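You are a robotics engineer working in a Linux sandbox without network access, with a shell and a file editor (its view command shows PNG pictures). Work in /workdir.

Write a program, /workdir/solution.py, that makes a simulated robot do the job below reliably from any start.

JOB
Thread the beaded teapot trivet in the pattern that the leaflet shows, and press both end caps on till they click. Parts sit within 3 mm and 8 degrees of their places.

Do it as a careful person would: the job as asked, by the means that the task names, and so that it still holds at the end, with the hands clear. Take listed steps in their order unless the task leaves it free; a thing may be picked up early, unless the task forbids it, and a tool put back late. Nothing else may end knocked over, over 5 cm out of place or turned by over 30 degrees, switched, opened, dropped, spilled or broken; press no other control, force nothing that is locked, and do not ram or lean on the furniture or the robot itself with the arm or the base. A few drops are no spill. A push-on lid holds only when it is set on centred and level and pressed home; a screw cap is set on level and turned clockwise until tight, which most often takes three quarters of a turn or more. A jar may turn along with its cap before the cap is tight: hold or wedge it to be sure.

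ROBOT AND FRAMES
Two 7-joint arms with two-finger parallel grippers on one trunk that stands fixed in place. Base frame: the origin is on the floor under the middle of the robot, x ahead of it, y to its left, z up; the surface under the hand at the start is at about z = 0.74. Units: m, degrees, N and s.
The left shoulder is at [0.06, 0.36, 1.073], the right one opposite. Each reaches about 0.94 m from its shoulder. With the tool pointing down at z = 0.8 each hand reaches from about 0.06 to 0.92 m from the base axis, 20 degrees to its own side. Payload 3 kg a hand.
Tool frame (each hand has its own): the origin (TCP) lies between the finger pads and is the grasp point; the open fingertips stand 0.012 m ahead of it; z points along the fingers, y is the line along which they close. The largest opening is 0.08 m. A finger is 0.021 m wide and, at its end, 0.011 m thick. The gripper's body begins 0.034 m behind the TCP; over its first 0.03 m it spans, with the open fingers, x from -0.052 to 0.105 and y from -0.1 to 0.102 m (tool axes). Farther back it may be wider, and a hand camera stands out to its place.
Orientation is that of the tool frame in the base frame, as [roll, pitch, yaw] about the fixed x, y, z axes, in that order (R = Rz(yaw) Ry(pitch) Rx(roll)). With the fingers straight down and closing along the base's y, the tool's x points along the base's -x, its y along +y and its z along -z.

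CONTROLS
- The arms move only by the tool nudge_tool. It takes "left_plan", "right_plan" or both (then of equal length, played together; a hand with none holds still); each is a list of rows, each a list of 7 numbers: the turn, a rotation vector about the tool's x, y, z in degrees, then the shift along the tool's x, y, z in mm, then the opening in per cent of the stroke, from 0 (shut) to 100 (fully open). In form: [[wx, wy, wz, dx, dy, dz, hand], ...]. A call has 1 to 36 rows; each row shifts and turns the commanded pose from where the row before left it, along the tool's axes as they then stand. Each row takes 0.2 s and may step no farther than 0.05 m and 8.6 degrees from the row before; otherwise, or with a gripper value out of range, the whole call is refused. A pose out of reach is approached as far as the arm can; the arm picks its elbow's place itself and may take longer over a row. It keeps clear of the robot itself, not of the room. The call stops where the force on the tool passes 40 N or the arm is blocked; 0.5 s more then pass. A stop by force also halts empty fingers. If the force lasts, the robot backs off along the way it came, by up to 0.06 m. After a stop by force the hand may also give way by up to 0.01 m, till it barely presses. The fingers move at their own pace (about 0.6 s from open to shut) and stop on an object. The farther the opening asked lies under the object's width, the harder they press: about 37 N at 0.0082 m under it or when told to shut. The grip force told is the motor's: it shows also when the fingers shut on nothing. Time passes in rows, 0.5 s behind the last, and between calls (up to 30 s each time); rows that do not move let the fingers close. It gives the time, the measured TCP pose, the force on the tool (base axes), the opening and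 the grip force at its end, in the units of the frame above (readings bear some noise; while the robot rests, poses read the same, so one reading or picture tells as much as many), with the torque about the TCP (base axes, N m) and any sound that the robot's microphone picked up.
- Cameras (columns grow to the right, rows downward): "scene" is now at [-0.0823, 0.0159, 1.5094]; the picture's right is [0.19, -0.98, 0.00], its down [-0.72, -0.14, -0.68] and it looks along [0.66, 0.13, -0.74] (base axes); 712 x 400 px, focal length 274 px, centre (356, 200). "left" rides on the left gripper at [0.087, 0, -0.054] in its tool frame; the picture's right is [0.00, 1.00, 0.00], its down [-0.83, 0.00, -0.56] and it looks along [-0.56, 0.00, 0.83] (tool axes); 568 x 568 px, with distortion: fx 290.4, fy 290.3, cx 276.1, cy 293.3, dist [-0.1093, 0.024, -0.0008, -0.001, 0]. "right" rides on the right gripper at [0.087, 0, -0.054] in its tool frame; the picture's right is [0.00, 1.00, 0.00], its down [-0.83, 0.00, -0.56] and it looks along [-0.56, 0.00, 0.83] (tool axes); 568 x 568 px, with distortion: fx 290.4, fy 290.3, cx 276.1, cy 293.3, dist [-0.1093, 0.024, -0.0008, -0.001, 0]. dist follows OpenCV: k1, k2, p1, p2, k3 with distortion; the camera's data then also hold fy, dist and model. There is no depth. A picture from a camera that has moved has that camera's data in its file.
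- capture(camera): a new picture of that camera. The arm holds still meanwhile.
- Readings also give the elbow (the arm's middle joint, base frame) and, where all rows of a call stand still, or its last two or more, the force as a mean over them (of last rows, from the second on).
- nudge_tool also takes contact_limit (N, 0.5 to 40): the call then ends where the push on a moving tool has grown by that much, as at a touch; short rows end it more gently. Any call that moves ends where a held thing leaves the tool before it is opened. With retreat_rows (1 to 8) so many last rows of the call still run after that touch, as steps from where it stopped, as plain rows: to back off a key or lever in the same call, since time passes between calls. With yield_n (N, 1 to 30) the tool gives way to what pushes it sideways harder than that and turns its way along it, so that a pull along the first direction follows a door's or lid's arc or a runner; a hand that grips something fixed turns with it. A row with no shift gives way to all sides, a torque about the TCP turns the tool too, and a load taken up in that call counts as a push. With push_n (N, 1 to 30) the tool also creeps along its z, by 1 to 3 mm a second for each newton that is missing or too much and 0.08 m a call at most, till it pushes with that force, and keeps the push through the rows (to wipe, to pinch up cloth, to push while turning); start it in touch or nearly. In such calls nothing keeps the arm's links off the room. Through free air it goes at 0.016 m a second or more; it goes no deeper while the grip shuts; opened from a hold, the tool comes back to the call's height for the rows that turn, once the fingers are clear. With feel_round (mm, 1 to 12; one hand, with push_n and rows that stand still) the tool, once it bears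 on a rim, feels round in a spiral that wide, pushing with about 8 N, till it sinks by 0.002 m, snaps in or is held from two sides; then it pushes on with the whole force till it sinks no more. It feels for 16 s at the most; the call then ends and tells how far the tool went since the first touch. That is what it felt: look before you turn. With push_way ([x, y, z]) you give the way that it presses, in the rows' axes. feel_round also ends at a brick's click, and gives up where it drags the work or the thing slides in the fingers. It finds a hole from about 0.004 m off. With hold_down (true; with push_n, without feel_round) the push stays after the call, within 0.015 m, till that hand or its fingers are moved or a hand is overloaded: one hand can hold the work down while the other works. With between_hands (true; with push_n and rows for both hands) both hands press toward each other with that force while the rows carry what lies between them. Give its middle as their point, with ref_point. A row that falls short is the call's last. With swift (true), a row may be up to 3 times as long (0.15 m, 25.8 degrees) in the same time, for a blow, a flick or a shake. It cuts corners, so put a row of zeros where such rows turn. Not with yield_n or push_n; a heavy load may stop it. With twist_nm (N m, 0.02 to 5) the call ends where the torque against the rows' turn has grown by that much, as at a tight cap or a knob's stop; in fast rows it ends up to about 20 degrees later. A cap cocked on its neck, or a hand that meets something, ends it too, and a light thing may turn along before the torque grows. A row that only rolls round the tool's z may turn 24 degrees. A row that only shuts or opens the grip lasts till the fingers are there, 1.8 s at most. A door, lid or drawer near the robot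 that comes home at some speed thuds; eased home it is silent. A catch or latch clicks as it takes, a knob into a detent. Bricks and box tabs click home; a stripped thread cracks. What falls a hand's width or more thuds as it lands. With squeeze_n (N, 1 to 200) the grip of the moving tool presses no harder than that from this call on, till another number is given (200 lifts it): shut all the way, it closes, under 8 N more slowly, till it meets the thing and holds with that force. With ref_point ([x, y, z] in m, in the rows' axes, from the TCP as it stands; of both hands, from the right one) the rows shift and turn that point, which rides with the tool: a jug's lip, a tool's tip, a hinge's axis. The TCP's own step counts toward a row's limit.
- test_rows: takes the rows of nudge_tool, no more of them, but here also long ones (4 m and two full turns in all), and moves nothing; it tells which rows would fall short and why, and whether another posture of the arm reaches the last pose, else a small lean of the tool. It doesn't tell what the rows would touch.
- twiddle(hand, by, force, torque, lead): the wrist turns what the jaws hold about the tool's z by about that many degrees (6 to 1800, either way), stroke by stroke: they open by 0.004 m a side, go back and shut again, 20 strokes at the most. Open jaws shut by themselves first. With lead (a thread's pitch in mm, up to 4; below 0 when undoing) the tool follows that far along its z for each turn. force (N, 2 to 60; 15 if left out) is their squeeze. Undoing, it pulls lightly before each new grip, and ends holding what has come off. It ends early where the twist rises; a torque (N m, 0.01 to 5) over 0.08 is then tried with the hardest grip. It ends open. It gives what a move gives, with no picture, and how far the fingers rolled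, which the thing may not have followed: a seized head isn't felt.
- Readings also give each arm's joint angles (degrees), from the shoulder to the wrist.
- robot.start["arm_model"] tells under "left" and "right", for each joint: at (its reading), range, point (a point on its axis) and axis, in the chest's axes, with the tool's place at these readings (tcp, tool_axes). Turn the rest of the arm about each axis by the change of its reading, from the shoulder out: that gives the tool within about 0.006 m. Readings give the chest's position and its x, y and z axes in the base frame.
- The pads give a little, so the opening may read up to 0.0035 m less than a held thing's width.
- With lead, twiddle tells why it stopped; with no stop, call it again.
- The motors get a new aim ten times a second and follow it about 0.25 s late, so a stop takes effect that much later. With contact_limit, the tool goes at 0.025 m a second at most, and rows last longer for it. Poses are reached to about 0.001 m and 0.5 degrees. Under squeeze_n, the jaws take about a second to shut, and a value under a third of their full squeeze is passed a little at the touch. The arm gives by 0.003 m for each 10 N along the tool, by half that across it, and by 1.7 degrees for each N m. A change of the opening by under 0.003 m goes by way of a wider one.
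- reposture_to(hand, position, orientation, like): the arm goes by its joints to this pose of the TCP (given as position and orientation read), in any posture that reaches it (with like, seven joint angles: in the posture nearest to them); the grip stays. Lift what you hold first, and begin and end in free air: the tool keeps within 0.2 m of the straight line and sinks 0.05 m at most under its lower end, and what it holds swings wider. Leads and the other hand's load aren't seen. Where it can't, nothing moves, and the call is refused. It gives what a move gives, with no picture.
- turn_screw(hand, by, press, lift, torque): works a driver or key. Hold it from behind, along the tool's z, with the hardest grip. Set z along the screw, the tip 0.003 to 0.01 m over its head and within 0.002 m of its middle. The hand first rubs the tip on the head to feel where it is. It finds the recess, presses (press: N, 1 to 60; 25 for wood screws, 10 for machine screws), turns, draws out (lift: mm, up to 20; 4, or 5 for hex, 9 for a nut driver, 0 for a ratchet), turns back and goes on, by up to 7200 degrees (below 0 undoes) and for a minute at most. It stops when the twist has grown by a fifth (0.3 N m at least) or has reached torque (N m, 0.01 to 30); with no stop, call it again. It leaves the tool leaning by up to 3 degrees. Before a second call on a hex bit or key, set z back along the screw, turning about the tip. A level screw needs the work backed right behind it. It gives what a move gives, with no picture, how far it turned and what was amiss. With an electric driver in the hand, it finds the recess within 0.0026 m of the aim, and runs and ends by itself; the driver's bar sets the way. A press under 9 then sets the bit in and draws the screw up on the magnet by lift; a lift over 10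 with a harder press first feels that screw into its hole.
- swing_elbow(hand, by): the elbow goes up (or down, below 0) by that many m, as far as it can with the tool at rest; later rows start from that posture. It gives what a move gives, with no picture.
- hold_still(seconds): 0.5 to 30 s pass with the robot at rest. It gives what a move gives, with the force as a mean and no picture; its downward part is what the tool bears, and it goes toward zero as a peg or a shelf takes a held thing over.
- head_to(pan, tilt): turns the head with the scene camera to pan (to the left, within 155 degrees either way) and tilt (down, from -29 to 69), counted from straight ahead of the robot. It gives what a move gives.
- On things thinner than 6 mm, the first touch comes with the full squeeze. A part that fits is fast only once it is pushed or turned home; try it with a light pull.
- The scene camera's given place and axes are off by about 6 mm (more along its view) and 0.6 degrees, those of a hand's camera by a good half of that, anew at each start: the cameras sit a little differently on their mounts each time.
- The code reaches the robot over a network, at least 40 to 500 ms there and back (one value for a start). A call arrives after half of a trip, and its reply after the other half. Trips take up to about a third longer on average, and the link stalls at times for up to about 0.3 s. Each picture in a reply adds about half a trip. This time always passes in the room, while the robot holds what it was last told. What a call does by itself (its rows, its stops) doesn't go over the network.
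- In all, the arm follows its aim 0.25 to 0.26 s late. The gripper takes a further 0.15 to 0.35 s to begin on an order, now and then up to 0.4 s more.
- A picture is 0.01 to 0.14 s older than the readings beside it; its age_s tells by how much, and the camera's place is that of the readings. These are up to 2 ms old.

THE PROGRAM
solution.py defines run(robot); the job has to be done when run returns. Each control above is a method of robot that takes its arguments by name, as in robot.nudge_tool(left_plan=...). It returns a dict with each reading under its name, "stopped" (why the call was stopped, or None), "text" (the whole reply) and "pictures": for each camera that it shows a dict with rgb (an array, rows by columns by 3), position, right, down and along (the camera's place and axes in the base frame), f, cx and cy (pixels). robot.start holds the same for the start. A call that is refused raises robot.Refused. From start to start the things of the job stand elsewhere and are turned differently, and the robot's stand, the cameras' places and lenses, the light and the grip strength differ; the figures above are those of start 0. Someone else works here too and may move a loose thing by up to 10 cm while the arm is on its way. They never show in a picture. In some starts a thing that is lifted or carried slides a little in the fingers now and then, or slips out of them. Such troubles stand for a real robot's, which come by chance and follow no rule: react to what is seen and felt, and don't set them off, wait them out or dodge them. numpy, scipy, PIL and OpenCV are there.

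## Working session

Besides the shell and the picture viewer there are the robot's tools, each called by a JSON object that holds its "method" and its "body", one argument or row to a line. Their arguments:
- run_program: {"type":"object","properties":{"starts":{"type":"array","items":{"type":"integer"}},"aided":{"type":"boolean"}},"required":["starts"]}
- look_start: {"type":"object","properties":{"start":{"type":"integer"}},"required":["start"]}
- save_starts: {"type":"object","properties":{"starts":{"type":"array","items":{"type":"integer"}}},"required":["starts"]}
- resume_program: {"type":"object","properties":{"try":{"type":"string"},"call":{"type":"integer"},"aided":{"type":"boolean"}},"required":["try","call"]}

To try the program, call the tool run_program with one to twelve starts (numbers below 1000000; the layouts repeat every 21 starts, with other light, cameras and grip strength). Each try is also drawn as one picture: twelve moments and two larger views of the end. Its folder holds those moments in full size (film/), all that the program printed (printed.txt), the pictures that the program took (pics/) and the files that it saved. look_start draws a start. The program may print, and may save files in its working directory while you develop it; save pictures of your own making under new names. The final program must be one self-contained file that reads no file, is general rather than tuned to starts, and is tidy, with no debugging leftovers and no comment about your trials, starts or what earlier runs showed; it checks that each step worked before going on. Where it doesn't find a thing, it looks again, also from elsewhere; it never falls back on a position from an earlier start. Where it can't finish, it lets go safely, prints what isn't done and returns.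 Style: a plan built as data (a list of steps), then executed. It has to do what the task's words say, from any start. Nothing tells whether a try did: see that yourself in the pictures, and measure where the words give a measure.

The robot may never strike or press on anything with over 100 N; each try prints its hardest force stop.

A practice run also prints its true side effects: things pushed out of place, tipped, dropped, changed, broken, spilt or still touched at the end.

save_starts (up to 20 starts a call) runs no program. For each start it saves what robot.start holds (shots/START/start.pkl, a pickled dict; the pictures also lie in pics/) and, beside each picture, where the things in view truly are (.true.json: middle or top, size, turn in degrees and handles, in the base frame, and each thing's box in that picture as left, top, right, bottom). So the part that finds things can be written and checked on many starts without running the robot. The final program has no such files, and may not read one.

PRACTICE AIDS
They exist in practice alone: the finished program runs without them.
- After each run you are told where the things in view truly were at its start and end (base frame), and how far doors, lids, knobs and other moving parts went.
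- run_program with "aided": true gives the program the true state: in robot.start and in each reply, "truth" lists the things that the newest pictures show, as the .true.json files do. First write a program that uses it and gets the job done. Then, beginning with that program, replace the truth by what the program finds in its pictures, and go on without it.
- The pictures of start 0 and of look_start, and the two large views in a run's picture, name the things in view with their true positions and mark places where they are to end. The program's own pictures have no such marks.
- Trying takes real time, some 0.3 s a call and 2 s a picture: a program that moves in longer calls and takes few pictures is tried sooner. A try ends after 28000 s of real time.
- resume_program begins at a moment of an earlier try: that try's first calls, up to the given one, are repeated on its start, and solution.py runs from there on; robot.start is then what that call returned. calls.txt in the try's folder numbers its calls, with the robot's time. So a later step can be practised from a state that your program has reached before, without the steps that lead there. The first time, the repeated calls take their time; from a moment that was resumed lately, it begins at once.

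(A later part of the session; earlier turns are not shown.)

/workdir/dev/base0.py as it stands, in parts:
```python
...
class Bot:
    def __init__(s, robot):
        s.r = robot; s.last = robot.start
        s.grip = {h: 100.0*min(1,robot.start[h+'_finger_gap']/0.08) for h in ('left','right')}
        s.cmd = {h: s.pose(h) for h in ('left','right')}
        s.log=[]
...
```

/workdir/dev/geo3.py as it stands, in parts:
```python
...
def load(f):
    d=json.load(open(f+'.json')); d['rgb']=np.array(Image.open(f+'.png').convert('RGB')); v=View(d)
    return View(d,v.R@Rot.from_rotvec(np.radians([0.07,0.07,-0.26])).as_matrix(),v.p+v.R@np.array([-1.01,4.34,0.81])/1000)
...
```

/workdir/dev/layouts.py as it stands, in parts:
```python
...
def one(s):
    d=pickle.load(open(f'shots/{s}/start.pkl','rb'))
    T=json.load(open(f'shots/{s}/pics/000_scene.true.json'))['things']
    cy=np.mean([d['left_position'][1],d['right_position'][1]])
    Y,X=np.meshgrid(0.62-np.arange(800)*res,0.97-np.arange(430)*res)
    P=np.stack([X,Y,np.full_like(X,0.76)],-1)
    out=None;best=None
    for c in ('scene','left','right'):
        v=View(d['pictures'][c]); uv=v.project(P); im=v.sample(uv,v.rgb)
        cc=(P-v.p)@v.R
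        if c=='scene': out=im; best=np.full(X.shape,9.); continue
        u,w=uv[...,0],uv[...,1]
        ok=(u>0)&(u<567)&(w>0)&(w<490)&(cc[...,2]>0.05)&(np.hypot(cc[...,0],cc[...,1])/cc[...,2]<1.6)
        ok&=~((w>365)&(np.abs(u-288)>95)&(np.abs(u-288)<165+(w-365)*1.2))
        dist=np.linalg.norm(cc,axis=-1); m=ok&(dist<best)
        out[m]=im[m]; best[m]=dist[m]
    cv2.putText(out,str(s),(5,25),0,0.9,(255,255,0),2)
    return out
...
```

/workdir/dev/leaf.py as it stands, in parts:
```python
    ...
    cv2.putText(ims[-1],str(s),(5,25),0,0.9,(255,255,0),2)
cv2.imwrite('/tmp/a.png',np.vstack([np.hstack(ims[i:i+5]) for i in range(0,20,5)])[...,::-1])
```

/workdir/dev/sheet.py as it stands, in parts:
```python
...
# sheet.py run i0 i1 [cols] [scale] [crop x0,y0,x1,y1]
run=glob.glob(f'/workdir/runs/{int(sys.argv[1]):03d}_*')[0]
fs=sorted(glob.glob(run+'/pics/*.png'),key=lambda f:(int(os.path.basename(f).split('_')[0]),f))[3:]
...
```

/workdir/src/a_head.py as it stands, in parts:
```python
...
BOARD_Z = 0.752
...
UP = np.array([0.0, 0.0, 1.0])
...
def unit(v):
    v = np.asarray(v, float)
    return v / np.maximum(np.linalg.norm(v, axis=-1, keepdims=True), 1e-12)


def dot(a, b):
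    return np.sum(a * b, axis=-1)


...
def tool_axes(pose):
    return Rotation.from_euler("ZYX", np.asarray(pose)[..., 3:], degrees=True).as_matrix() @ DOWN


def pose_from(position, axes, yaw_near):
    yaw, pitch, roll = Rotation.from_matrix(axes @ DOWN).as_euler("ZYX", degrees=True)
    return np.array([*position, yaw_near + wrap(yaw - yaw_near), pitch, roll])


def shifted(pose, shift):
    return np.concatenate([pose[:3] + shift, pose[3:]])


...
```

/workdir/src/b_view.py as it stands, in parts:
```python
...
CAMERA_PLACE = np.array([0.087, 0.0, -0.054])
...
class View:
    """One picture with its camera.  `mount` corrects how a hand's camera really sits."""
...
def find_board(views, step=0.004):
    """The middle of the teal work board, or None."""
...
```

```bash
cd /workdir; cat > src/e_arm.py <<'E'
# ---------------------------------------------------------------- arms

UPPER_ARM, FOREARM, FOREARM_SLANT = 0.3266, 0.3927, 12.1
WRIST_BACK, WRIST_OFFSET = 0.207, 0.088
MAX_SPAN = 0.714
STROKE = 0.080
TRAVEL_Z = 0.935


class Trouble(Exception):
    """A step did not work; it may be tried again after a new look."""


class Arm:
    """One arm: what it reaches, how it moves, and what its camera sees."""

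    def __init__(self, robot, name):
        self.robot, self.name = robot, name
        self.side = 1.0 if name == "left" else -1.0
        self.reply = robot.start
        self.shoulder = np.add(robot.start["chest position"], robot.start["arm_model"][name]["point"][0])
        self.pose = self.measured(0.0)
        self.opening = min(self.gap, STROKE)
        self.mount = np.zeros(6)
        self.error = np.zeros(3)

    def reading(self, key):
        return self.reply[f"{self.name}_{key}"]

    @property
    def gap(self):
        return self.reading("finger_gap")

    def measured(self, yaw_near):
        axes = Rotation.from_euler("xyz", self.reading("orientation"), degrees=True).as_matrix()
        return pose_from(self.reading("position"), axes, yaw_near)

    def posture(self, poses):
        """Wrist centre, forearm direction and the wrist's outward direction, with the elbow up."""
        along = tool_axes(poses)[..., 2]
        back = poses[..., :3] - WRIST_BACK * along
        forearm = back - self.shoulder
        for _ in range(4):
            outward = unit(forearm - dot(forearm, along)[..., None] * along)
            wrist = back - WRIST_OFFSET * outward
            line = unit(wrist - self.shoulder)
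            span = np.linalg.norm(wrist - self.shoulder, axis=-1, keepdims=True)
            cosine = (span ** 2 + FOREARM ** 2 - UPPER_ARM ** 2) / (2 * span * FOREARM)
            dip = np.arccos(np.clip(cosine, -1, 1)) + np.radians(FOREARM_SLANT)
            forearm = line * np.cos(dip) - unit(UP - line * line[..., 2:]) * np.sin(dip)
        return wrist, forearm, outward

    def reaches(self, poses, spare=0.0):
        wrist, forearm, outward = self.posture(poses)
        span = np.linalg.norm(wrist - self.shoulder, axis=-1)
        axes = tool_axes(poses)
        heading = np.degrees(np.arctan2(forearm[..., 1], forearm[..., 0]))
        twist = np.degrees(np.arctan2(-dot(outward, axes[..., 1]), -dot(outward, axes[..., 0])))
        twist += 360 * np.round((poses[..., 3] - heading - twist) / 360)
        bend = np.degrees(np.arccos(np.clip(dot(forearm, axes[..., 2]), -1, 1)))
        turn = self.side * twist
        return (span < MAX_SPAN - spare) & (span > 0.27) & (bend > 17) & (turn > -197) & (turn < 107)

    def send(self, rows, **options):
        self.reply = self.robot.nudge_tool(**{f"{self.name}_plan": rows}, **options)
        return self.reply

    def rows_to(self, goal, step):
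        """Rows along a straight line that ease off toward its end."""
        turn = np.linalg.norm(goal[3:] - self.pose[3:]) + 0.3 * np.abs(goal[4:] - self.pose[4:]).sum()
        length = max(np.linalg.norm(goal[:3] - self.pose[:3]) / step, turn / 7.5, 1e-6)
        tail = [share for share in (0.5, 0.2, 0.06) if share < 0.6 * length]
        while sum(tail) > 0.8 * length:
            tail.pop(0)
        count = int(np.ceil(length - sum(tail)))
        shares = np.cumsum([0] + [(length - sum(tail)) / count] * count + tail) / length
        poses = self.pose + shares[:, None] * (goal - self.pose)
        axes = tool_axes(poses)
        turns = Rotation.from_matrix(axes[:-1].transpose(0, 2, 1) @ axes[1:]).as_rotvec(degrees=True)
        shifts = np.einsum("nij,ni->nj", axes[:-1], np.diff(poses[:, :3], axis=0)) * 1000
        grip = np.full((len(turns), 1), 100 * self.opening / STROKE)
        return np.hstack([turns, shifts, grip]).tolist(), poses[1:]

    def move(self, goal, step=0.04, **options):
        """Moves straight to a pose.  True if it got there, False if it was stopped or fell short."""
        rows, poses = self.rows_to(np.asarray(goal, float), step)
        for first in range(0, len(rows), 36):
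            reply = self.send(rows[first:first + 36], **options)
            aim = poses[first:first + 36][-1]
            now = self.measured(aim[3])
            astray = np.linalg.norm(now[:3] - aim[:3]) > 0.012 or np.abs(now[3:] - aim[3:]).max() > 4
            if reply["stopped"] or "out of reach" in reply["text"] or astray:
                self.pose = self.measured((aim[3] + self.pose[3]) / 2)
                return False
            self.pose = aim
        return True

    def set_opening(self, opening):
        self.opening = float(np.clip(opening, 0.0, STROKE))
        self.send([[0, 0, 0, 0, 0, 0, 100 * self.opening / STROKE]] * 2)

    def look(self):
        """Takes a picture; its camera also tells where the hand truly is."""
        view = View(self.robot.capture(camera=self.name)["pictures"][self.name], self.mount)
        view.gap = self.gap
        view.arm = self.name
        self.error = view.tool_place - self.pose[:3]
        return view

    def viewpoint(self, target, yaw, pitch, distance, lowest=TRAVEL_Z):
        """A pose within reach from which the camera has the target in the clear part of its picture."""
        pose = np.array([0, 0, 0, yaw, pitch, 0], float)
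        sight = CAMERA_PLACE + distance * np.array([-0.37, 0.0, 0.93])
        pose[:3] = target - tool_axes(pose) @ sight
        pose[2] = max(pose[2], lowest)
        inward = unit((self.shoulder - pose[:3]) * [1, 1, 0])
        for pull in np.arange(0.0, 0.3, 0.01):
            if self.reaches(shifted(pose, pull * inward), spare=0.01):
                return shifted(pose, pull * inward)
        return None

    def parking(self):
        return np.array([0.40, self.side * 0.44, 1.04, 0, 0, 0])
E
cat > dev/logger.py <<'E'


# ---- development only: records every picture with the true state
import pickle as _pickle, traceback as _tb, time as _time
_LOG = []
class _Proxy:
    def __init__(s, r): s._r = r; s.start = r.start; s.Refused = r.Refused; s.n = 0; s.last = r.start
    def __getattr__(s, name):
        f = getattr(s._r, name)
        def call(**kw):
            out = f(**kw); s.n += 1
            pics = out.get('pictures') or {}
            _LOG.append(dict(n=s.n, call=name, kw=kw, out={k: v for k, v in out.items() if k != 'pictures'},
                             pics={c: {k: v for k, v in p.items() if k != 'rgb'} for c, p in pics.items()}))
            return out
        return call
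_run = run
_NOTES = open('notes.txt', 'w')
def note(*a):
    with np.printoptions(precision=4, suppress=True, linewidth=200):
        print('[%d]' % _PX.n, *a, file=_NOTES, flush=True)
def run(robot):
    global _PX
    _PX = _Proxy(robot)
    t0 = _time.time()
    try:
        _run(_PX)
    except Exception:
        _tb.print_exc(); note(_tb.format_exc())
    finally:
        _pickle.dump(dict(start={k: v for k, v in robot.start.items()}, log=_LOG), open('log.pkl', 'wb'))
        print('calls', _PX.n, 'pics', sum(len(e['pics']) for e in _LOG), 'real s', round(_time.time() - t0), 'cpu', round(_time.process_time()))
E
cat > dev/collect.py <<'E'

SURVEY = [(0.02, 0.24, 0, 12, 0.30), (0.0, 0.22, -85, 0, 0.29), (0.0, 0.24, -165, 0, 0.27), (0.0, 0.22, 60, 5, 0.27),
          (0.15, 0.10, -10, -10, 0.24), (-0.08, 0.06, -30, 15, 0.27)]
def run(robot):
    arms = [Arm(robot, 'right'), Arm(robot, 'left')]
    board = find_board([View(p) for p in robot.start['pictures'].values()])
    for a in arms: a.opening = STROKE
    arms[1].move(arms[1].parking())
    for a in arms:
        for dx, dy, yaw, pitch, dist in SURVEY:
            pose = a.viewpoint(np.array([board[0] + dx, board[1] + a.side * dy, BOARD_Z]), a.side * yaw, pitch, dist, 0.96)
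            if pose is None: note('no view'); continue
            ok = a.move(pose); a.look(); note(a.name, pose, ok, a.error * 1000, a.reading('joint angles'))
            if not ok: print(a.reply['stopped'], a.reply['text'][:200])
        if a.name == 'left':
            for yaw, pitch in ((-50, 0), (45, 0), (-130, 0)):
                pose = a.viewpoint(np.array([board[0] - 0.03, board[1], 0.84]), yaw, pitch, 0.19, 0.94)
                ok = a.move(pose); a.look(); note(a.name, pose, ok, a.error * 1000, a.reading('joint angles'))
        a.move(a.parking())
E
cat src/a_head.py src/b_view.py src/e_arm.py dev/collect.py dev/logger.py > solution.py
cat > /tmp/t.py <<'E'
import pickle,glob
for f in 'a_head b_view e_arm'.split(): exec(open(f'src/{f}.py').read())
class R: start=pickle.load(open('shots/0/start.pkl','rb'))
for f in ['runs/005_start0/log.pkl']:
  for e in pickle.load(open(f,'rb')):
    a=Arm(R,e['cam']); a.reply=e['read']; p=a.measured(0)
    w,fo,out=a.posture(p); ax=tool_axes(p)
    print(e['cam'],np.round(p,2),np.degrees(np.arctan2(-dot(out, ax[..., 1]), -dot(out, ax[..., 0]))).round(),a.reading('joint angles')[6])
E
python3 /tmp/t.py
```

```text
left [0.66 0.17 0.96 0.   0.2  0.1 ] 17.0 19.9
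left [ 0.7   0.17  0.97 -0.1  24.8  -0.1 ] 14.0 16.5
left [  0.62   0.17   0.93   0.2  -25.    -0.  ] 55.0 46.6
left [  0.66   0.25   0.95 -50.3    0.    -0.3 ] -40.0 -35.8
left [  0.68   0.2    0.95 -90.    -0.1   -0.1 ] -76.0 -68.6
left [ 0.66  0.25  1.02  0.4  19.9   0.1 ] 9.0 10.9
left [ 0.66  0.05  1.02  0.2  19.9   0.3 ] 24.0 27.7
left [ 0.66  0.1   0.95 45.2   0.3  -0.  ] 68.0 69.2
left [ 0.68  0.14  0.95 90.2   0.   -0.1 ] 110.0 107.7
left [ 0.68  0.14  0.95 90.2  25.   -0.1 ] 83.0 84.2
left [ 0.68  0.15  0.93 -0.1   0.   -0.1 ] 19.0 21.4
left [ 0.68  0.2   0.93  0.    0.1  -0.2 ] 14.0 16.6
right [ 0.66  0.17  0.96  0.    0.   -0.  ] -41.0 43.1
right [ 0.66  0.17  0.96  0.    0.   -0.  ] -41.0 43.1
right [  0.6    0.17   0.89  -0.4  -50.     0.4 ] -115.0 106.9
right [  0.63   0.25   0.93 -53.   -15.8   19.7 ] -113.0 110.2
right [  0.65   0.2    0.94 -90.1    0.2   24.7 ] -151.0 119.0
right [ 0.6   0.25  0.99 -3.6  -5.8   1.3 ] -53.0 45.9
right [ 0.59  0.04  0.98 -3.6  -5.8   1.4 ] -44.0 20.8
right [  0.62   0.1    0.92  44.3  -18.9  -18.2 ] -26.0 -11.7
right [  0.64   0.13   0.93  86.3   -1.2  -25.7 ] 23.0 -47.7
right [  0.64   0.14   0.93  75.2   21.2  -27.8 ] 20.0 -36.8
right [  0.65   0.14   0.91  -4.2  -25.7    1.3 ] -68.0 31.4
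right [  0.65   0.2    0.91  -4.3  -25.7    1.1 ] -67.0 38.3
```

{"method": "run_program", "body": {
  "starts": [0,1,3,6,10,12,16,19],
  "aided": true
}}

```text
start 0: the program ran to its end; ended at 74 s after 33 calls; force stops 0; side effects: none; picture: runs/009_start0/film.png
truly, at the start (base frame, m): large red bead middle [0.803, -0.02, 0.763], turned 3.0 degrees; large cream bead middle [0.822, -0.098, 0.763], turned 24.0 degrees; large cream bead middle [0.725, -0.019, 0.763], turned 94.0 degrees; large red bead middle [0.55, 0.198, 0.763], turned -131.0 degrees; large black bead middle [0.549, -0.025, 0.763], turned -174.0 degrees; large green bead middle [0.547, 0.121, 0.763], turned 129.0 degrees; large green bead middle [0.702, -0.077, 0.763], turned 80.0 degrees; large black bead middle [0.552, -0.157, 0.763], turned -24.0 degrees; large black bead middle [0.654, 0.459, 0.763], turned 112.0 degrees; large green bead middle [0.857, 0.312, 0.763], turned -44.0 degrees; large green bead middle [0.626, 0.509, 0.763], turned 163.0 degrees; large black bead middle [0.673, 0.387, 0.763], turned 71.0 degrees; large red bead middle [0.552, -0.074, 0.763], turned -139.0 degrees; large cream bead middle [0.522, 0.265, 0.763], turned -96.0 degrees; large cream bead middle [0.551, 0.393, 0.763], turned 155.0 degrees; large red bead middle [0.759, -0.114, 0.763], turned 21.0 degrees
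truly, at the end (base frame, m): large red bead middle [0.803, -0.02, 0.763], turned 3.0 degrees; large cream bead middle [0.822, -0.098, 0.763], turned 24.0 degrees; large cream bead middle [0.725, -0.019, 0.763], turned 94.0 degrees; large red bead middle [0.55, 0.198, 0.763], turned -131.0 degrees; large black bead middle [0.549, -0.025, 0.763], turned -174.0 degrees; large green bead middle [0.547, 0.121, 0.763], turned 129.0 degrees; large green bead middle [0.702, -0.077, 0.763], turned 80.0 degrees; large black bead middle [0.552, -0.157, 0.763], turned -24.0 degrees; large black bead middle [0.654, 0.459, 0.763], turned 112.0 degrees; large green bead middle [0.626, 0.509, 0.763], turned 163.0 degrees; large black bead middle [0.673, 0.387, 0.763], turned 71.0 degrees; large red bead middle [0.552, -0.074, 0.763], turned -139.0 degrees; large cream bead middle [0.522, 0.265, 0.763], turned -96.0 degrees; large cream bead middle [0.551, 0.393, 0.763], turned 155.0 degrees; large red bead middle [0.759, -0.114, 0.763], turned 21.0 degrees; thin pale bar middle [0.704, 0.184, 0.757], turned -90.0 degrees
calls 33 pics 15 real s 64 cpu 2

start 1: the program ran to its end; ended at 71 s after 33 calls; force stops 0; side effects: none; picture: runs/009_start1/film.png
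truly, at the start (base frame, m): large red bead middle [0.781, -0.02, 0.763], turned 13.0 degrees; large cream bead middle [0.557, -0.092, 0.763], turned -4.0 degrees; large cream bead middle [0.689, 0.006, 0.763], turned 106.0 degrees; large red bead middle [0.657, 0.475, 0.763], turned 93.0 degrees; large black bead middle [0.702, -0.053, 0.763], turned -63.0 degrees; large green bead middle [0.731, 0.357, 0.763], turned 81.0 degrees; large green bead middle [0.562, -0.202, 0.763], turned -157.0 degrees; large black bead middle [0.647, 0.08, 0.763], turned 21.0 degrees; large black bead middle [0.615, 0.189, 0.763], turned 117.0 degrees; large green bead middle [0.605, 0.514, 0.763], turned -118.0 degrees; large green bead middle [0.599, 0.307, 0.763], turned 116.0 degrees; large black bead middle [0.721, 0.508, 0.763], turned -28.0 degrees; large red bead middle [0.682, -0.204, 0.763], turned -149.0 degrees; large cream bead middle [0.888, 0.354, 0.763], turned -176.0 degrees; large cream bead middle [0.753, 0.424, 0.763], turned -12.0 degrees; large red bead middle [0.775, -0.107, 0.763], turned 124.0 degrees
truly, at the end (base frame, m): large red bead middle [0.781, -0.02, 0.763], turned 13.0 degrees; large cream bead middle [0.557, -0.092, 0.763], turned -4.0 degrees; large cream bead middle [0.689, 0.006, 0.763], turned 106.0 degrees; large black bead middle [0.702, -0.053, 0.763], turned -63.0 degrees; large green bead middle [0.562, -0.202, 0.763], turned -157.0 degrees; large black bead middle [0.647, 0.08, 0.763], turned 21.0 degrees; large black bead middle [0.615, 0.189, 0.763], turned 117.0 degrees; large green bead middle [0.599, 0.307, 0.763], turned 116.0 degrees; large red bead middle [0.682, -0.204, 0.763], turned -149.0 degrees; large red bead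 middle [0.775, -0.107, 0.763], turned 124.0 degrees; thin pale bar middle [0.909, 0.167, 0.757], turned -83.0 degrees; thick dark bar middle [0.825, 0.212, 0.76], turned -114.0 degrees; wooden end cap middle [0.751, 0.177, 0.761], turned 14.0 degrees; wooden end cap middle [0.648, -0.016, 0.761], turned 168.0 degrees; blue napkin middle [0.682, -0.467, 0.754]
calls 33 pics 15 real s 65 cpu 2

start 3: the program ran to its end; ended at 69 s after 33 calls; force stops 0; side effects: none; picture: runs/009_start3/film.png
truly, at the start (base frame, m): large red bead middle [0.656, -0.187, 0.763], turned 65.0 degrees; large cream bead middle [0.679, -0.323, 0.763], turned 42.0 degrees; large cream bead middle [0.749, -0.234, 0.763], turned 28.0 degrees; large red bead middle [0.787, 0.206, 0.763], turned -103.0 degrees; large black bead middle [0.839, -0.214, 0.763], turned 75.0 degrees; large green bead middle [0.665, 0.329, 0.763], turned 107.0 degrees; large green bead middle [0.65, -0.27, 0.763], turned 21.0 degrees; large black bead middle [0.531, -0.27, 0.763], turned -180.0 degrees; large black bead middle [0.562, 0.315, 0.763], turned -16.0 degrees; large green bead middle [0.715, 0.301, 0.763], turned -52.0 degrees; large green bead middle [0.659, 0.38, 0.763], turned -89.0 degrees; large black bead middle [0.786, 0.11, 0.763], turned 12.0 degrees; large red bead middle [0.764, -0.28, 0.763], turned -106.0 degrees; large cream bead middle [0.512, 0.278, 0.763], turned -116.0 degrees; large cream bead middle [0.697, 0.094, 0.763], turned -30.0 degrees; large red bead middle [0.536, -0.196, 0.763], turned 150.0 degrees
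truly, at the end (base frame, m): large red bead middle [0.656, -0.187, 0.763], turned 65.0 degrees; large cream bead middle [0.679, -0.323, 0.763], turned 42.0 degrees; large cream bead middle [0.749, -0.234, 0.763], turned 28.0 degrees; large red bead middle [0.787, 0.206, 0.763], turned -103.0 degrees; large black bead middle [0.839, -0.214, 0.763], turned 75.0 degrees; large green bead middle [0.665, 0.329, 0.763], turned 107.0 degrees; large green bead middle [0.65, -0.27, 0.763], turned 21.0 degrees; large black bead middle [0.531, -0.27, 0.763], turned -180.0 degrees; large black bead middle [0.562, 0.315, 0.763], turned -16.0 degrees; large green bead middle [0.715, 0.301, 0.763], turned -52.0 degrees; large green bead middle [0.659, 0.38, 0.763], turned -89.0 degrees; large black bead middle [0.786, 0.11, 0.763], turned 12.0 degrees; large red bead middle [0.764, -0.28, 0.763], turned -106.0 degrees; large cream bead middle [0.512, 0.278, 0.763], turned -116.0 degrees; large cream bead middle [0.697, 0.094, 0.763], turned -30.0 degrees; large red bead middle [0.536, -0.196, 0.763], turned 150.0 degrees
calls 33 pics 15 real s 62 cpu 2

start 6: the program ran to its end; ended at 82 s after 33 calls; force stops 0; side effects: none; picture: runs/009_start6/film.png
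truly, at the start (base frame, m): large red bead middle [0.909, 0.18, 0.752], turned 41.0 degrees; large cream bead middle [0.588, -0.219, 0.763], turned 115.0 degrees; large cream bead middle [0.742, -0.13, 0.763], turned -2.0 degrees; large red bead middle [0.612, 0.443, 0.763], turned 20.0 degrees; large black bead middle [0.731, 0.179, 0.763], turned -7.0 degrees; large green bead middle [0.669, 0.482, 0.763], turned -38.0 degrees; large green bead middle [0.827, 0.004, 0.763], turned 160.0 degrees; large black bead middle [0.514, 0.1, 0.763], turned -52.0 degrees; large black bead middle [0.726, 0.432, 0.763], turned -3.0 degrees; large green bead middle [0.519, 0.324, 0.763], turned 86.0 degrees; large green bead middle [0.748, 0.283, 0.763], turned -39.0 degrees; large black bead middle [0.574, 0.347, 0.763], turned 47.0 degrees; large red bead middle [0.521, -0.024, 0.763], turned -27.0 degrees; large cream bead middle [0.523, 0.396, 0.763], turned -27.0 degrees; large cream bead middle [0.747, 0.353, 0.763], turned -52.0 degrees; large red bead middle [0.747, 0.029, 0.763], turned -91.0 degrees
truly, at the end (base frame, m): large red bead middle [0.909, 0.18, 0.752], turned 41.0 degrees; large cream bead middle [0.588, -0.219, 0.763], turned 115.0 degrees; large cream bead middle [0.742, -0.13, 0.763], turned -2.0 degrees; large red bead middle [0.612, 0.443, 0.763], turned 20.0 degrees; large black bead middle [0.731, 0.179, 0.763], turned -7.0 degrees; large green bead middle [0.669, 0.482, 0.763], turned -38.0 degrees; large green bead middle [0.827, 0.004, 0.763], turned 160.0 degrees; large black bead middle [0.514, 0.1, 0.763], turned -52.0 degrees; large green bead middle [0.519, 0.324, 0.763], turned 86.0 degrees; large black bead middle [0.574,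 0.347, 0.763], turned 47.0 degrees; large red bead middle [0.521, -0.024, 0.763], turned -27.0 degrees; large cream bead middle [0.523, 0.396, 0.763], turned -27.0 degrees; large red bead middle [0.747, 0.029, 0.763], turned -91.0 degrees; thin pale bar middle [0.573, 0.222, 0.757], turned -132.0 degrees; thick dark bar middle [0.822, 0.251, 0.76], turned 102.0 degrees; wooden end cap middle [0.884, 0.085, 0.75], turned -117.0 degrees
calls 33 pics 15 real s 70 cpu 2

start 10: the program ran to its end; ended at 76 s after 33 calls; force stops 0; side effects: none; picture: runs/009_start10/film.png
truly, at the start (base frame, m): large red bead middle [0.673, 0.04, 0.763], turned -94.0 degrees; large cream bead middle [0.796, -0.004, 0.763], turned 4.0 degrees; large cream bead middle [0.561, 0.146, 0.763], turned 7.0 degrees; large red bead middle [0.779, 0.221, 0.763], turned -110.0 degrees; large black bead middle [0.483, -0.001, 0.763], turned 31.0 degrees; large green bead middle [0.831, 0.295, 0.752], turned 77.0 degrees; large green bead middle [0.685, -0.02, 0.763], turned 85.0 degrees; large black bead middle [0.57, -0.273, 0.763], turned 160.0 degrees; large black bead middle [0.734, 0.219, 0.763], turned 96.0 degrees; large green bead middle [0.532, 0.481, 0.763], turned 135.0 degrees; large green bead middle [0.465, 0.355, 0.763], turned 113.0 degrees; large black bead middle [0.473, 0.432, 0.763], turned -89.0 degrees; large red bead middle [0.543, -0.219, 0.763], turned 121.0 degrees; large cream bead middle [0.711, 0.284, 0.763], turned -20.0 degrees; large cream bead middle [0.765, 0.179, 0.763], turned -171.0 degrees; large red bead middle [0.461, -0.105, 0.763], turned 148.0 degrees
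truly, at the end (base frame, m): large red bead middle [0.673, 0.04, 0.763], turned -94.0 degrees; large cream bead middle [0.796, -0.004, 0.763], turned 4.0 degrees; large cream bead middle [0.561, 0.146, 0.763], turned 7.0 degrees; large black bead middle [0.483, -0.001, 0.763], turned 31.0 degrees; large green bead middle [0.685, -0.02, 0.763], turned 85.0 degrees; large black bead middle [0.57, -0.273, 0.763], turned 160.0 degrees; large green bead middle [0.532, 0.481, 0.763], turned 135.0 degrees; large green bead middle [0.465, 0.355, 0.763], turned 113.0 degrees; large black bead middle [0.473, 0.432, 0.763], turned -89.0 degrees; large red bead middle [0.543, -0.219, 0.763], turned 121.0 degrees; large red bead middle [0.461, -0.105, 0.763], turned 148.0 degrees; thin pale bar middle [0.49, 0.125, 0.757], turned 83.0 degrees; thick dark bar middle [0.67, 0.337, 0.76], turned -9.0 degrees; wooden end cap middle [0.857, 0.131, 0.75], turned 17.0 degrees; wooden end cap middle [0.694, -0.064, 0.761], turned -123.0 degrees; blue napkin middle [0.582, -0.517, 0.754]
calls 33 pics 15 real s 68 cpu 2

start 12: the program ran to its end; ended at 71 s after 33 calls; force stops 0; side effects: none; picture: runs/009_start12/film.png
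truly, at the start (base frame, m): large red bead middle [0.541, -0.228, 0.763], turned 1.0 degrees; large cream bead middle [0.697, -0.025, 0.763], turned 65.0 degrees; large cream bead middle [0.602, -0.126, 0.763], turned -109.0 degrees; large red bead middle [0.648, 0.478, 0.763], turned 129.0 degrees; large black bead middle [0.594, -0.244, 0.763], turned 130.0 degrees; large green bead middle [0.75, 0.365, 0.763], turned 30.0 degrees; large green bead middle [0.621, -0.006, 0.763], turned -139.0 degrees; large black bead middle [0.677, -0.097, 0.763], turned 106.0 degrees; large black bead middle [0.878, 0.226, 0.752], turned 95.0 degrees; large green bead middle [0.538, 0.363, 0.763], turned 151.0 degrees; large green bead middle [0.679, 0.419, 0.763], turned 129.0 degrees; large black bead middle [0.611, 0.266, 0.763], turned -180.0 degrees; large red bead middle [0.549, -0.153, 0.763], turned 128.0 degrees; large cream bead middle [0.661, 0.346, 0.763], turned 32.0 degrees; large cream bead middle [0.526, 0.429, 0.763], turned 3.0 degrees; large red bead middle [0.699, 0.053, 0.763], turned 33.0 degrees
truly, at the end (base frame, m): large red bead middle [0.541, -0.228, 0.763], turned 1.0 degrees; large cream bead middle [0.697, -0.025, 0.763], turned 65.0 degrees; large cream bead middle [0.602, -0.126, 0.763], turned -109.0 degrees; large red bead middle [0.648, 0.478, 0.763], turned 129.0 degrees; large black bead middle [0.594, -0.244, 0.763], turned 130.0 degrees; large green bead middle [0.75, 0.365, 0.763], turned 30.0 degrees; large green bead middle [0.621, -0.006, 0.763], turned -139.0 degrees; large black bead middle [0.677, -0.097, 0.763], turned 106.0 degrees; large black bead middle [0.878, 0.226, 0.752], turned 95.0 degrees; large green bead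 middle [0.538, 0.363, 0.763], turned 151.0 degrees; large green bead middle [0.679, 0.419, 0.763], turned 129.0 degrees; large black bead middle [0.611, 0.266, 0.763], turned -180.0 degrees; large red bead middle [0.549, -0.153, 0.763], turned 128.0 degrees; large cream bead middle [0.661, 0.346, 0.763], turned 32.0 degrees; large cream bead middle [0.526, 0.429, 0.763], turned 3.0 degrees; large red bead middle [0.699, 0.053, 0.763], turned 33.0 degrees
calls 33 pics 15 real s 66 cpu 2

start 16: the program ran to its end; ended at 83 s after 33 calls; force stops 0; side effects: none; picture: runs/009_start16/film.png
truly, at the start (base frame, m): large red bead middle [0.561, -0.278, 0.763], turned 40.0 degrees; large cream bead middle [0.695, -0.227, 0.763], turned 25.0 degrees; large cream bead middle [0.469, -0.307, 0.763], turned 107.0 degrees; large red bead middle [0.765, 0.181, 0.763], turned 8.0 degrees; large black bead middle [0.573, -0.093, 0.763], turned -124.0 degrees; large green bead middle [0.625, 0.393, 0.763], turned -87.0 degrees; large green bead middle [0.637, -0.218, 0.763], turned -128.0 degrees; large black bead middle [0.629, -0.269, 0.763], turned -107.0 degrees; large black bead middle [0.486, 0.283, 0.763], turned -165.0 degrees; large green bead middle [0.707, 0.165, 0.763], turned -148.0 degrees; large green bead middle [0.828, 0.121, 0.752], turned 90.0 degrees; large black bead middle [0.519, 0.129, 0.763], turned 80.0 degrees; large red bead middle [0.763, -0.061, 0.763], turned 17.0 degrees; large cream bead middle [0.613, 0.344, 0.763], turned -116.0 degrees; large cream bead middle [0.695, 0.293, 0.763], turned -112.0 degrees; large red bead middle [0.701, -0.14, 0.763], turned 40.0 degrees
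truly, at the end (base frame, m): large red bead middle [0.561, -0.278, 0.763], turned 40.0 degrees; large cream bead middle [0.695, -0.227, 0.763], turned 25.0 degrees; large cream bead middle [0.469, -0.307, 0.763], turned 107.0 degrees; large red bead middle [0.765, 0.181, 0.763], turned 8.0 degrees; large black bead middle [0.573, -0.093, 0.763], turned -124.0 degrees; large green bead middle [0.625, 0.393, 0.763], turned -87.0 degrees; large green bead middle [0.637, -0.218, 0.763], turned -128.0 degrees; large black bead middle [0.629, -0.269, 0.763], turned -107.0 degrees; large black bead middle [0.486, 0.283, 0.763], turned -165.0 degrees; large green bead middle [0.707, 0.165, 0.763], turned -148.0 degrees; large green bead middle [0.828, 0.121, 0.752], turned 90.0 degrees; large black bead middle [0.519, 0.129, 0.763], turned 80.0 degrees; large red bead middle [0.763, -0.061, 0.763], turned 17.0 degrees; large cream bead middle [0.613, 0.344, 0.763], turned -116.0 degrees; large cream bead middle [0.695, 0.293, 0.763], turned -112.0 degrees; large red bead middle [0.701, -0.14, 0.763], turned 40.0 degrees
calls 33 pics 15 real s 71 cpu 2

start 19: the program ran to its end; ended at 76 s after 33 calls; force stops 0; side effects: none; picture: runs/009_start19/film.png
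truly, at the start (base frame, m): large red bead middle [0.678, -0.053, 0.763], turned 34.0 degrees; large cream bead middle [0.52, -0.31, 0.763], turned 70.0 degrees; large cream bead middle [0.724, -0.228, 0.763], turned -96.0 degrees; large red bead middle [0.533, 0.417, 0.763], turned 109.0 degrees; large black bead middle [0.667, -0.289, 0.763], turned -60.0 degrees; large green bead middle [0.635, 0.268, 0.763], turned -141.0 degrees; large green bead middle [0.832, -0.054, 0.763], turned -15.0 degrees; large black bead middle [0.678, -0.136, 0.763], turned -147.0 degrees; large black bead middle [0.836, 0.152, 0.763], turned -37.0 degrees; large green bead middle [0.623, 0.378, 0.763], turned 97.0 degrees; large green bead middle [0.806, 0.199, 0.763], turned -10.0 degrees; large black bead middle [0.731, 0.337, 0.763], turned -67.0 degrees; large red bead middle [0.769, -0.043, 0.763], turned -84.0 degrees; large cream bead middle [0.738, 0.125, 0.763], turned 48.0 degrees; large cream bead middle [0.819, 0.091, 0.763], turned 96.0 degrees; large red bead middle [0.513, -0.167, 0.763], turned -125.0 degrees
truly, at the end (base frame, m): large red bead middle [0.678, -0.053, 0.763], turned 34.0 degrees; large cream bead middle [0.52, -0.31, 0.763], turned 70.0 degrees; large cream bead middle [0.724, -0.228, 0.763], turned -96.0 degrees; large red bead middle [0.533, 0.417, 0.763], turned 109.0 degrees; large black bead middle [0.667, -0.289, 0.763], turned -60.0 degrees; large green bead middle [0.635, 0.268, 0.763], turned -141.0 degrees; large green bead middle [0.832, -0.054, 0.763], turned -15.0 degrees; large black bead middle [0.678, -0.136, 0.763], turned -147.0 degrees; large black bead middle [0.836, 0.152, 0.763], turned -37.0 degrees; large green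 bead middle [0.623, 0.378, 0.763], turned 97.0 degrees; large green bead middle [0.806, 0.199, 0.763], turned -10.0 degrees; large black bead middle [0.731, 0.337, 0.763], turned -67.0 degrees; large red bead middle [0.769, -0.043, 0.763], turned -84.0 degrees; large cream bead middle [0.738, 0.125, 0.763], turned 48.0 degrees; large cream bead middle [0.819, 0.091, 0.763], turned 96.0 degrees; large red bead middle [0.513, -0.167, 0.763], turned -125.0 degrees
calls 33 pics 15 real s 68 cpu 2
```

```bash
cd /workdir; cat runs/009_start16/notes.txt; cat > dev/lib.py <<'E'
import pickle,glob,os,sys,json,time
import numpy as np,cv2
np.set_printoptions(precision=4,suppress=True,linewidth=200)
def note(*a): pass
for _f in sorted(glob.glob('/workdir/src/*.py')):
    exec(compile(open(_f).read(),_f,'exec'))
def load(run):
    run=run if '/' in run else glob.glob('/workdir/runs/'+run+'*')[0] if not os.path.exists('/workdir/runs/'+run) else '/workdir/runs/'+run
    d=pickle.load(open(run+'/log.pkl','rb')); shots=[]; last=d['start']; truth={}
    off=0
    for e in d['log']:
        if 'left_position' in e['out']: last=e['out']
        for c,p in e['pics'].items():
            p=dict(p); p['rgb']=cv2.imread(f"{run}/pics/{e['n']:03d}_{c}.png")[...,::-1].copy()
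            shots.append(dict(n=e['n'],cam=c,pic=p,gap=last.get(c+'_finger_gap'),truth=e['out'].get('truth') or [],read=last))
    return d,shots
def all_truth(shots):
    out=[]
    for s in shots:
        for t in s['truth']:
            c=t.get('centre')
            if c is not None and not any(o['name']==t['name'] and np.linalg.norm(np.subtract(o['centre'],c))<0.004 for o in out): out.append(t)
    return out
def tile(ims,cols,path='/tmp/a.png'):
    ims=list(ims)
    while len(ims)%cols: ims.append(np.zeros_like(ims[0]))
    cv2.imwrite(path,np.vstack([np.hstack(ims[i:i+cols]) for i in range(0,len(ims),cols)])[...,::-1])
E
cat > /tmp/t.py <<'E'
exec(open('dev/lib.py').read())
d,sh=load('009_start1')
tile([cv2.resize(s['pic']['rgb'][::-1,::-1],None,fx=0.68,fy=0.68,interpolation=cv2.INTER_AREA) for s in sh],5)
for t in all_truth(sh):
    if 'bead' not in t['name']: print(t)
E
python3 /tmp/t.py
```

```text
[3] right [ 0.6733 -0.188   0.9771 -0.     12.      0.    ] True [ 0.8126 -1.7366  0.3804] [9.5, 27.3, 6.2, 92.6, 0.2, 71.6, 15.2]
[5] right [ 0.6282 -0.1882  0.9677 85.      0.      0.    ] True [ 0.7232  0.7456 -0.0055] [0.4, 15.2, 17.3, 115.4, -5.9, 50.3, -64.4]
[7] right [  0.6425  -0.1913   0.96   165.       0.       0.    ] True [ 0.3228 -0.4073  0.8586] [-9.0, 19.0, 26.7, 112.6, -10.8, 50.9, -141.8]
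[9] right [  0.6322  -0.1717   0.96   -60.       5.       0.    ] True [ 0.5234 -1.4122  0.5337] [16.9, 16.9, 0.1, 113.0, 6.1, 51.3, 73.3]
[11] right [  0.7493  -0.0534   0.96    10.     -10.       0.    ] True [ 0.8423 -0.8504  1.6234] [17.4, 38.3, 9.1, 82.0, -10.5, 50.8, 20.0]
[13] right [ 0.5834  0.0113  0.96   30.     15.      0.    ] True [ 0.2219 -0.3256 -0.0274] [21.5, 32.4, 17.0, 88.2, -7.4, 75.5, 9.8]
[16] left [ 0.6733  0.292   0.9771  0.     12.      0.    ] True [ 0.5222  0.7971 -1.0187] [9.3, 23.9, -3.9, 97.8, 2.7, 70.3, 4.5]
[18] left [  0.6282   0.2922   0.9677 -85.       0.       0.    ] True [ 0.3469  0.204  -1.633 ] [1.1, 11.2, 5.8, 120.5, -1.4, 48.4, -77.4]
[20] left [   0.6425    0.2953    0.96   -165.        0.        0.    ] True [-0.0653 -0.1418 -1.1951] [-6.8, 14.3, 13.7, 117.7, -4.6, 48.5, -155.5]
[22] left [ 0.6322  0.2757  0.96   60.      5.      0.    ] True [-0.066   0.2335 -0.9152] [14.2, 13.6, -7.2, 117.8, 8.1, 51.0, 61.9]
[24] left [  0.7493   0.1574   0.96   -10.     -10.       0.    ] True [ 0.8435 -0.2435 -1.4152] [15.6, 31.1, 1.1, 93.9, -2.4, 45.0, 8.3]
[26] left [  0.5834   0.0927   0.96   -30.      15.       0.    ] True [ 0.9486  0.0903 -0.9306] [20.3, 21.9, 7.8, 103.4, -3.9, 69.7, 0.0]
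[28] left [  0.6107   0.0392   0.9627 -50.       0.       0.    ] True [ 0.1846 -1.0846 -1.6487] [19.7, 22.2, 11.6, 105.3, -5.6, 53.2, -15.9]
[30] left [ 0.6118  0.0638  0.9627 45.      0.      0.    ] True [ 0.7575  0.5241 -0.9132] [29.7, 19.8, -1.6, 108.3, 0.6, 51.7, 72.7]
[32] left [   0.5893    0.0392    0.9627 -130.        0.        0.    ] True [ 0.5281  0.3517 -1.2904] [9.5, 20.3, 23.4, 109.9, -10.4, 51.7, -92.1][ WARN:0@0.886] global loadsave.cpp:275 findDecoder imread_('/workdir/runs/009_start1/pics/003_right.png'): can't open/read file: check file path/integrity
Traceback (most recent call last):
  File "/tmp/t.py", line 2, in <module>
    d,sh=load('009_start1')
         ~~~~^^^^^^^^^^^^^^
  File "<string>", line 14, in load
TypeError: 'NoneType' object is not subscriptable
```

View /tmp/a.png

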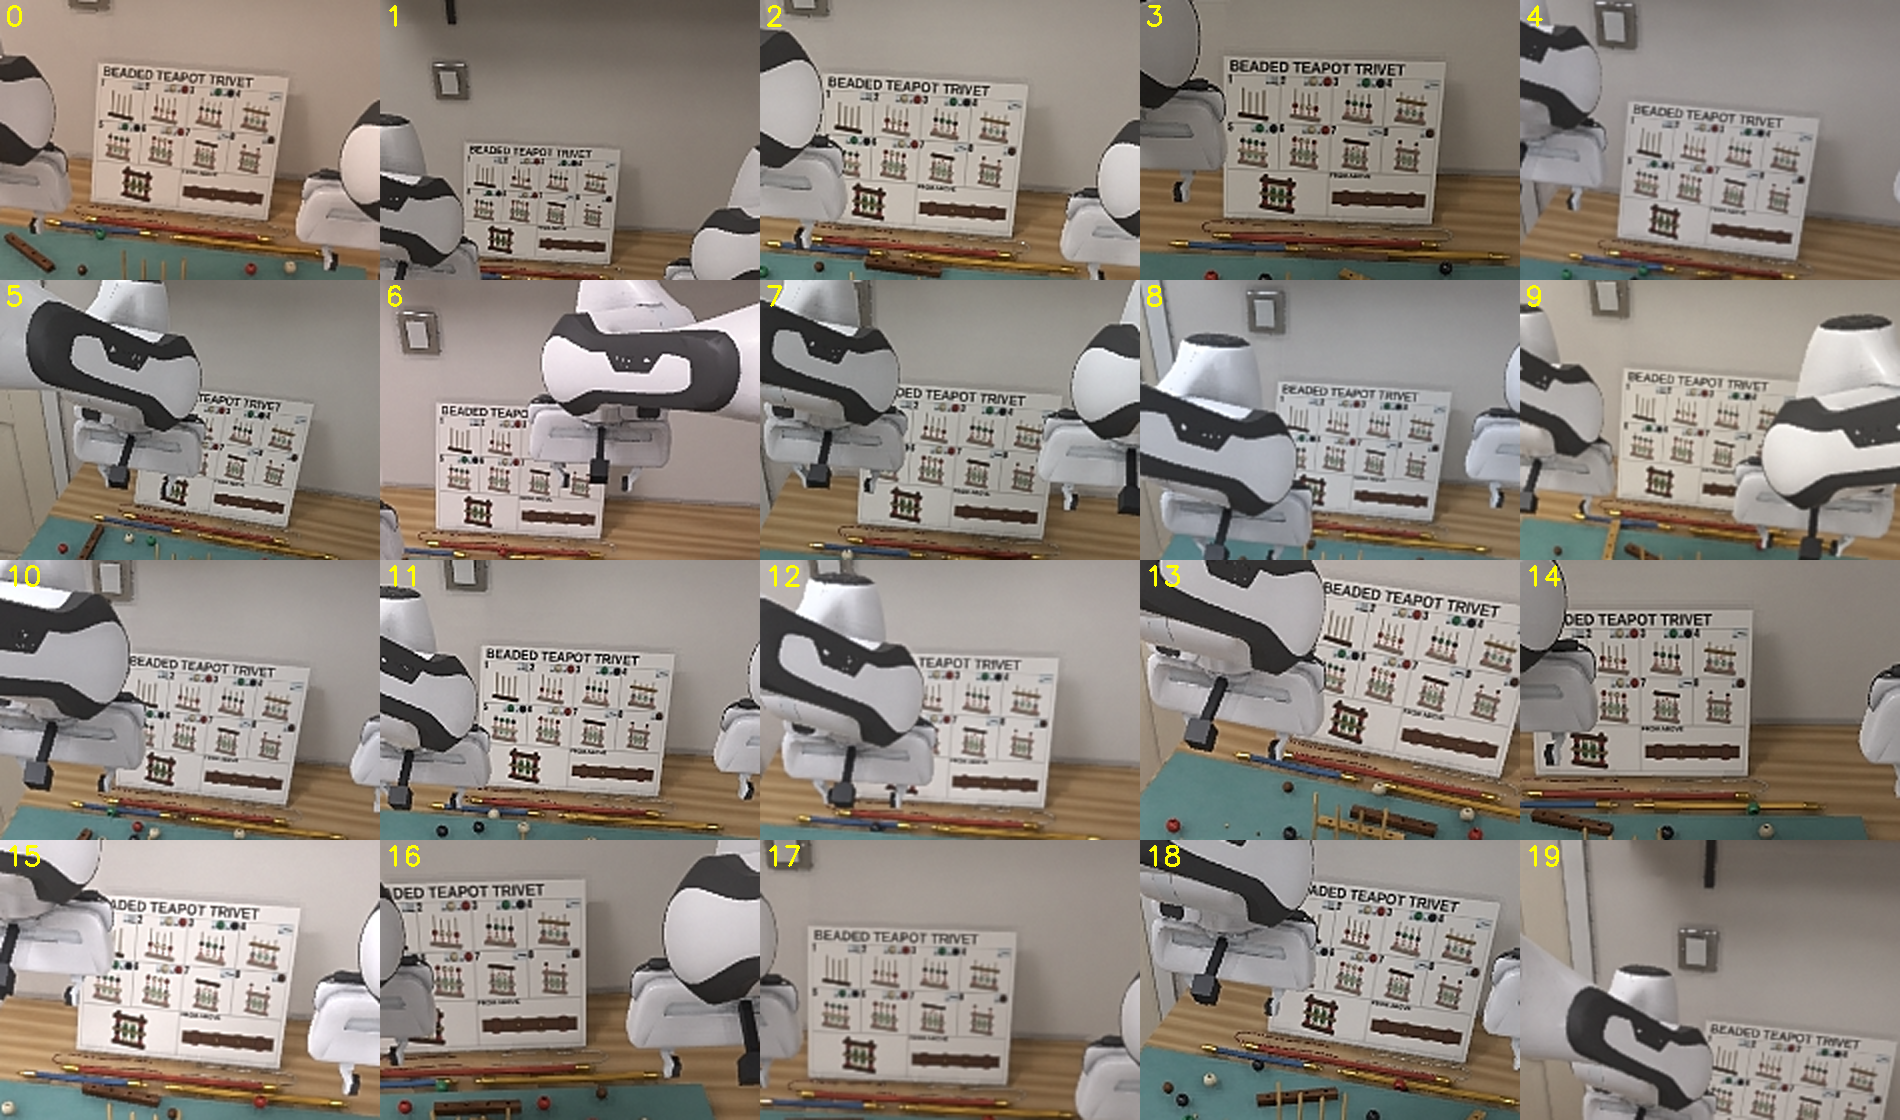

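```bash
cd /workdir; ls runs/009_start1/pics | grep png | tr '\n' ' '; head -8 runs/009_start1/calls.txt | cut -c1-200; stat -c '%y %n' runs/009_*/log.pkl
```

```text
000_left.png 000_right.png 000_scene.png 004_right.png 006_right.png 009_right.png 012_right.png 014_right.png 017_right.png 021_left.png 023_left.png 026_left.png 029_left.png 031_left.png 034_left.png 036_left.png 039_left.png 042_left.png 1 2.4 s nudge_tool
2 5.0 s nudge_tool
3 5.2 s capture
4 8.9 s nudge_tool
5 9.1 s capture
6 12.4 s nudge_tool
7 12.6 s capture
8 19.9 s nudge_tool
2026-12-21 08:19:17.578516820 +0000 runs/009_start0/log.pkl
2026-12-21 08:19:19.230516876 +0000 runs/009_start1/log.pkl
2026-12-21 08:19:20.690516927 +0000 runs/009_start10/log.pkl
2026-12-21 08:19:37.334517500 +0000 runs/009_start12/log.pkl
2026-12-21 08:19:43.270517705 +0000 runs/009_start16/log.pkl
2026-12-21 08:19:38.534517542 +0000 runs/009_start19/log.pkl
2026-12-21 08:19:33.146517356 +0000 runs/009_start3/log.pkl
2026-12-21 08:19:22.798516999 +0000 runs/009_start6/log.pkl
```

```bash
cd /workdir; python3 - <<'E'
s=open('dev/lib.py').read()
s=s.replace("    off=0\n","    files=sorted(glob.glob(run+'/pics/*.png'),key=lambda f:int(os.path.basename(f).split('_')[0]))[3:]\n    files=files[len(files)-sum(len(e['pics']) for e in d['log']):]\n")
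s=s.replace("""cv2.imread(f"{run}/pics/{e['n']:03d}_{c}.png")""","cv2.imread(files[len(shots)])")
open('dev/lib.py','w').write(s)
E
python3 /tmp/t.py
```

```text
{'name': 'thin pale bar', 'centre': [0.909, 0.167, 0.757], 'size': [0.152, 0.02, 0.01], 'yaw': -83.0, 'tilt': 0, 'foot_top_z': [0.752, 0.762]}
{'name': 'thick dark bar', 'centre': [0.825, 0.212, 0.76], 'size': [0.152, 0.02, 0.016], 'yaw': -114.0, 'tilt': 0, 'foot_top_z': [0.752, 0.768]}
{'name': 'wooden end cap', 'centre': [0.751, 0.177, 0.761], 'size': [0.02, 0.02, 0.018], 'yaw': 14.0, 'tilt': 0, 'foot_top_z': [0.752, 0.77]}
```

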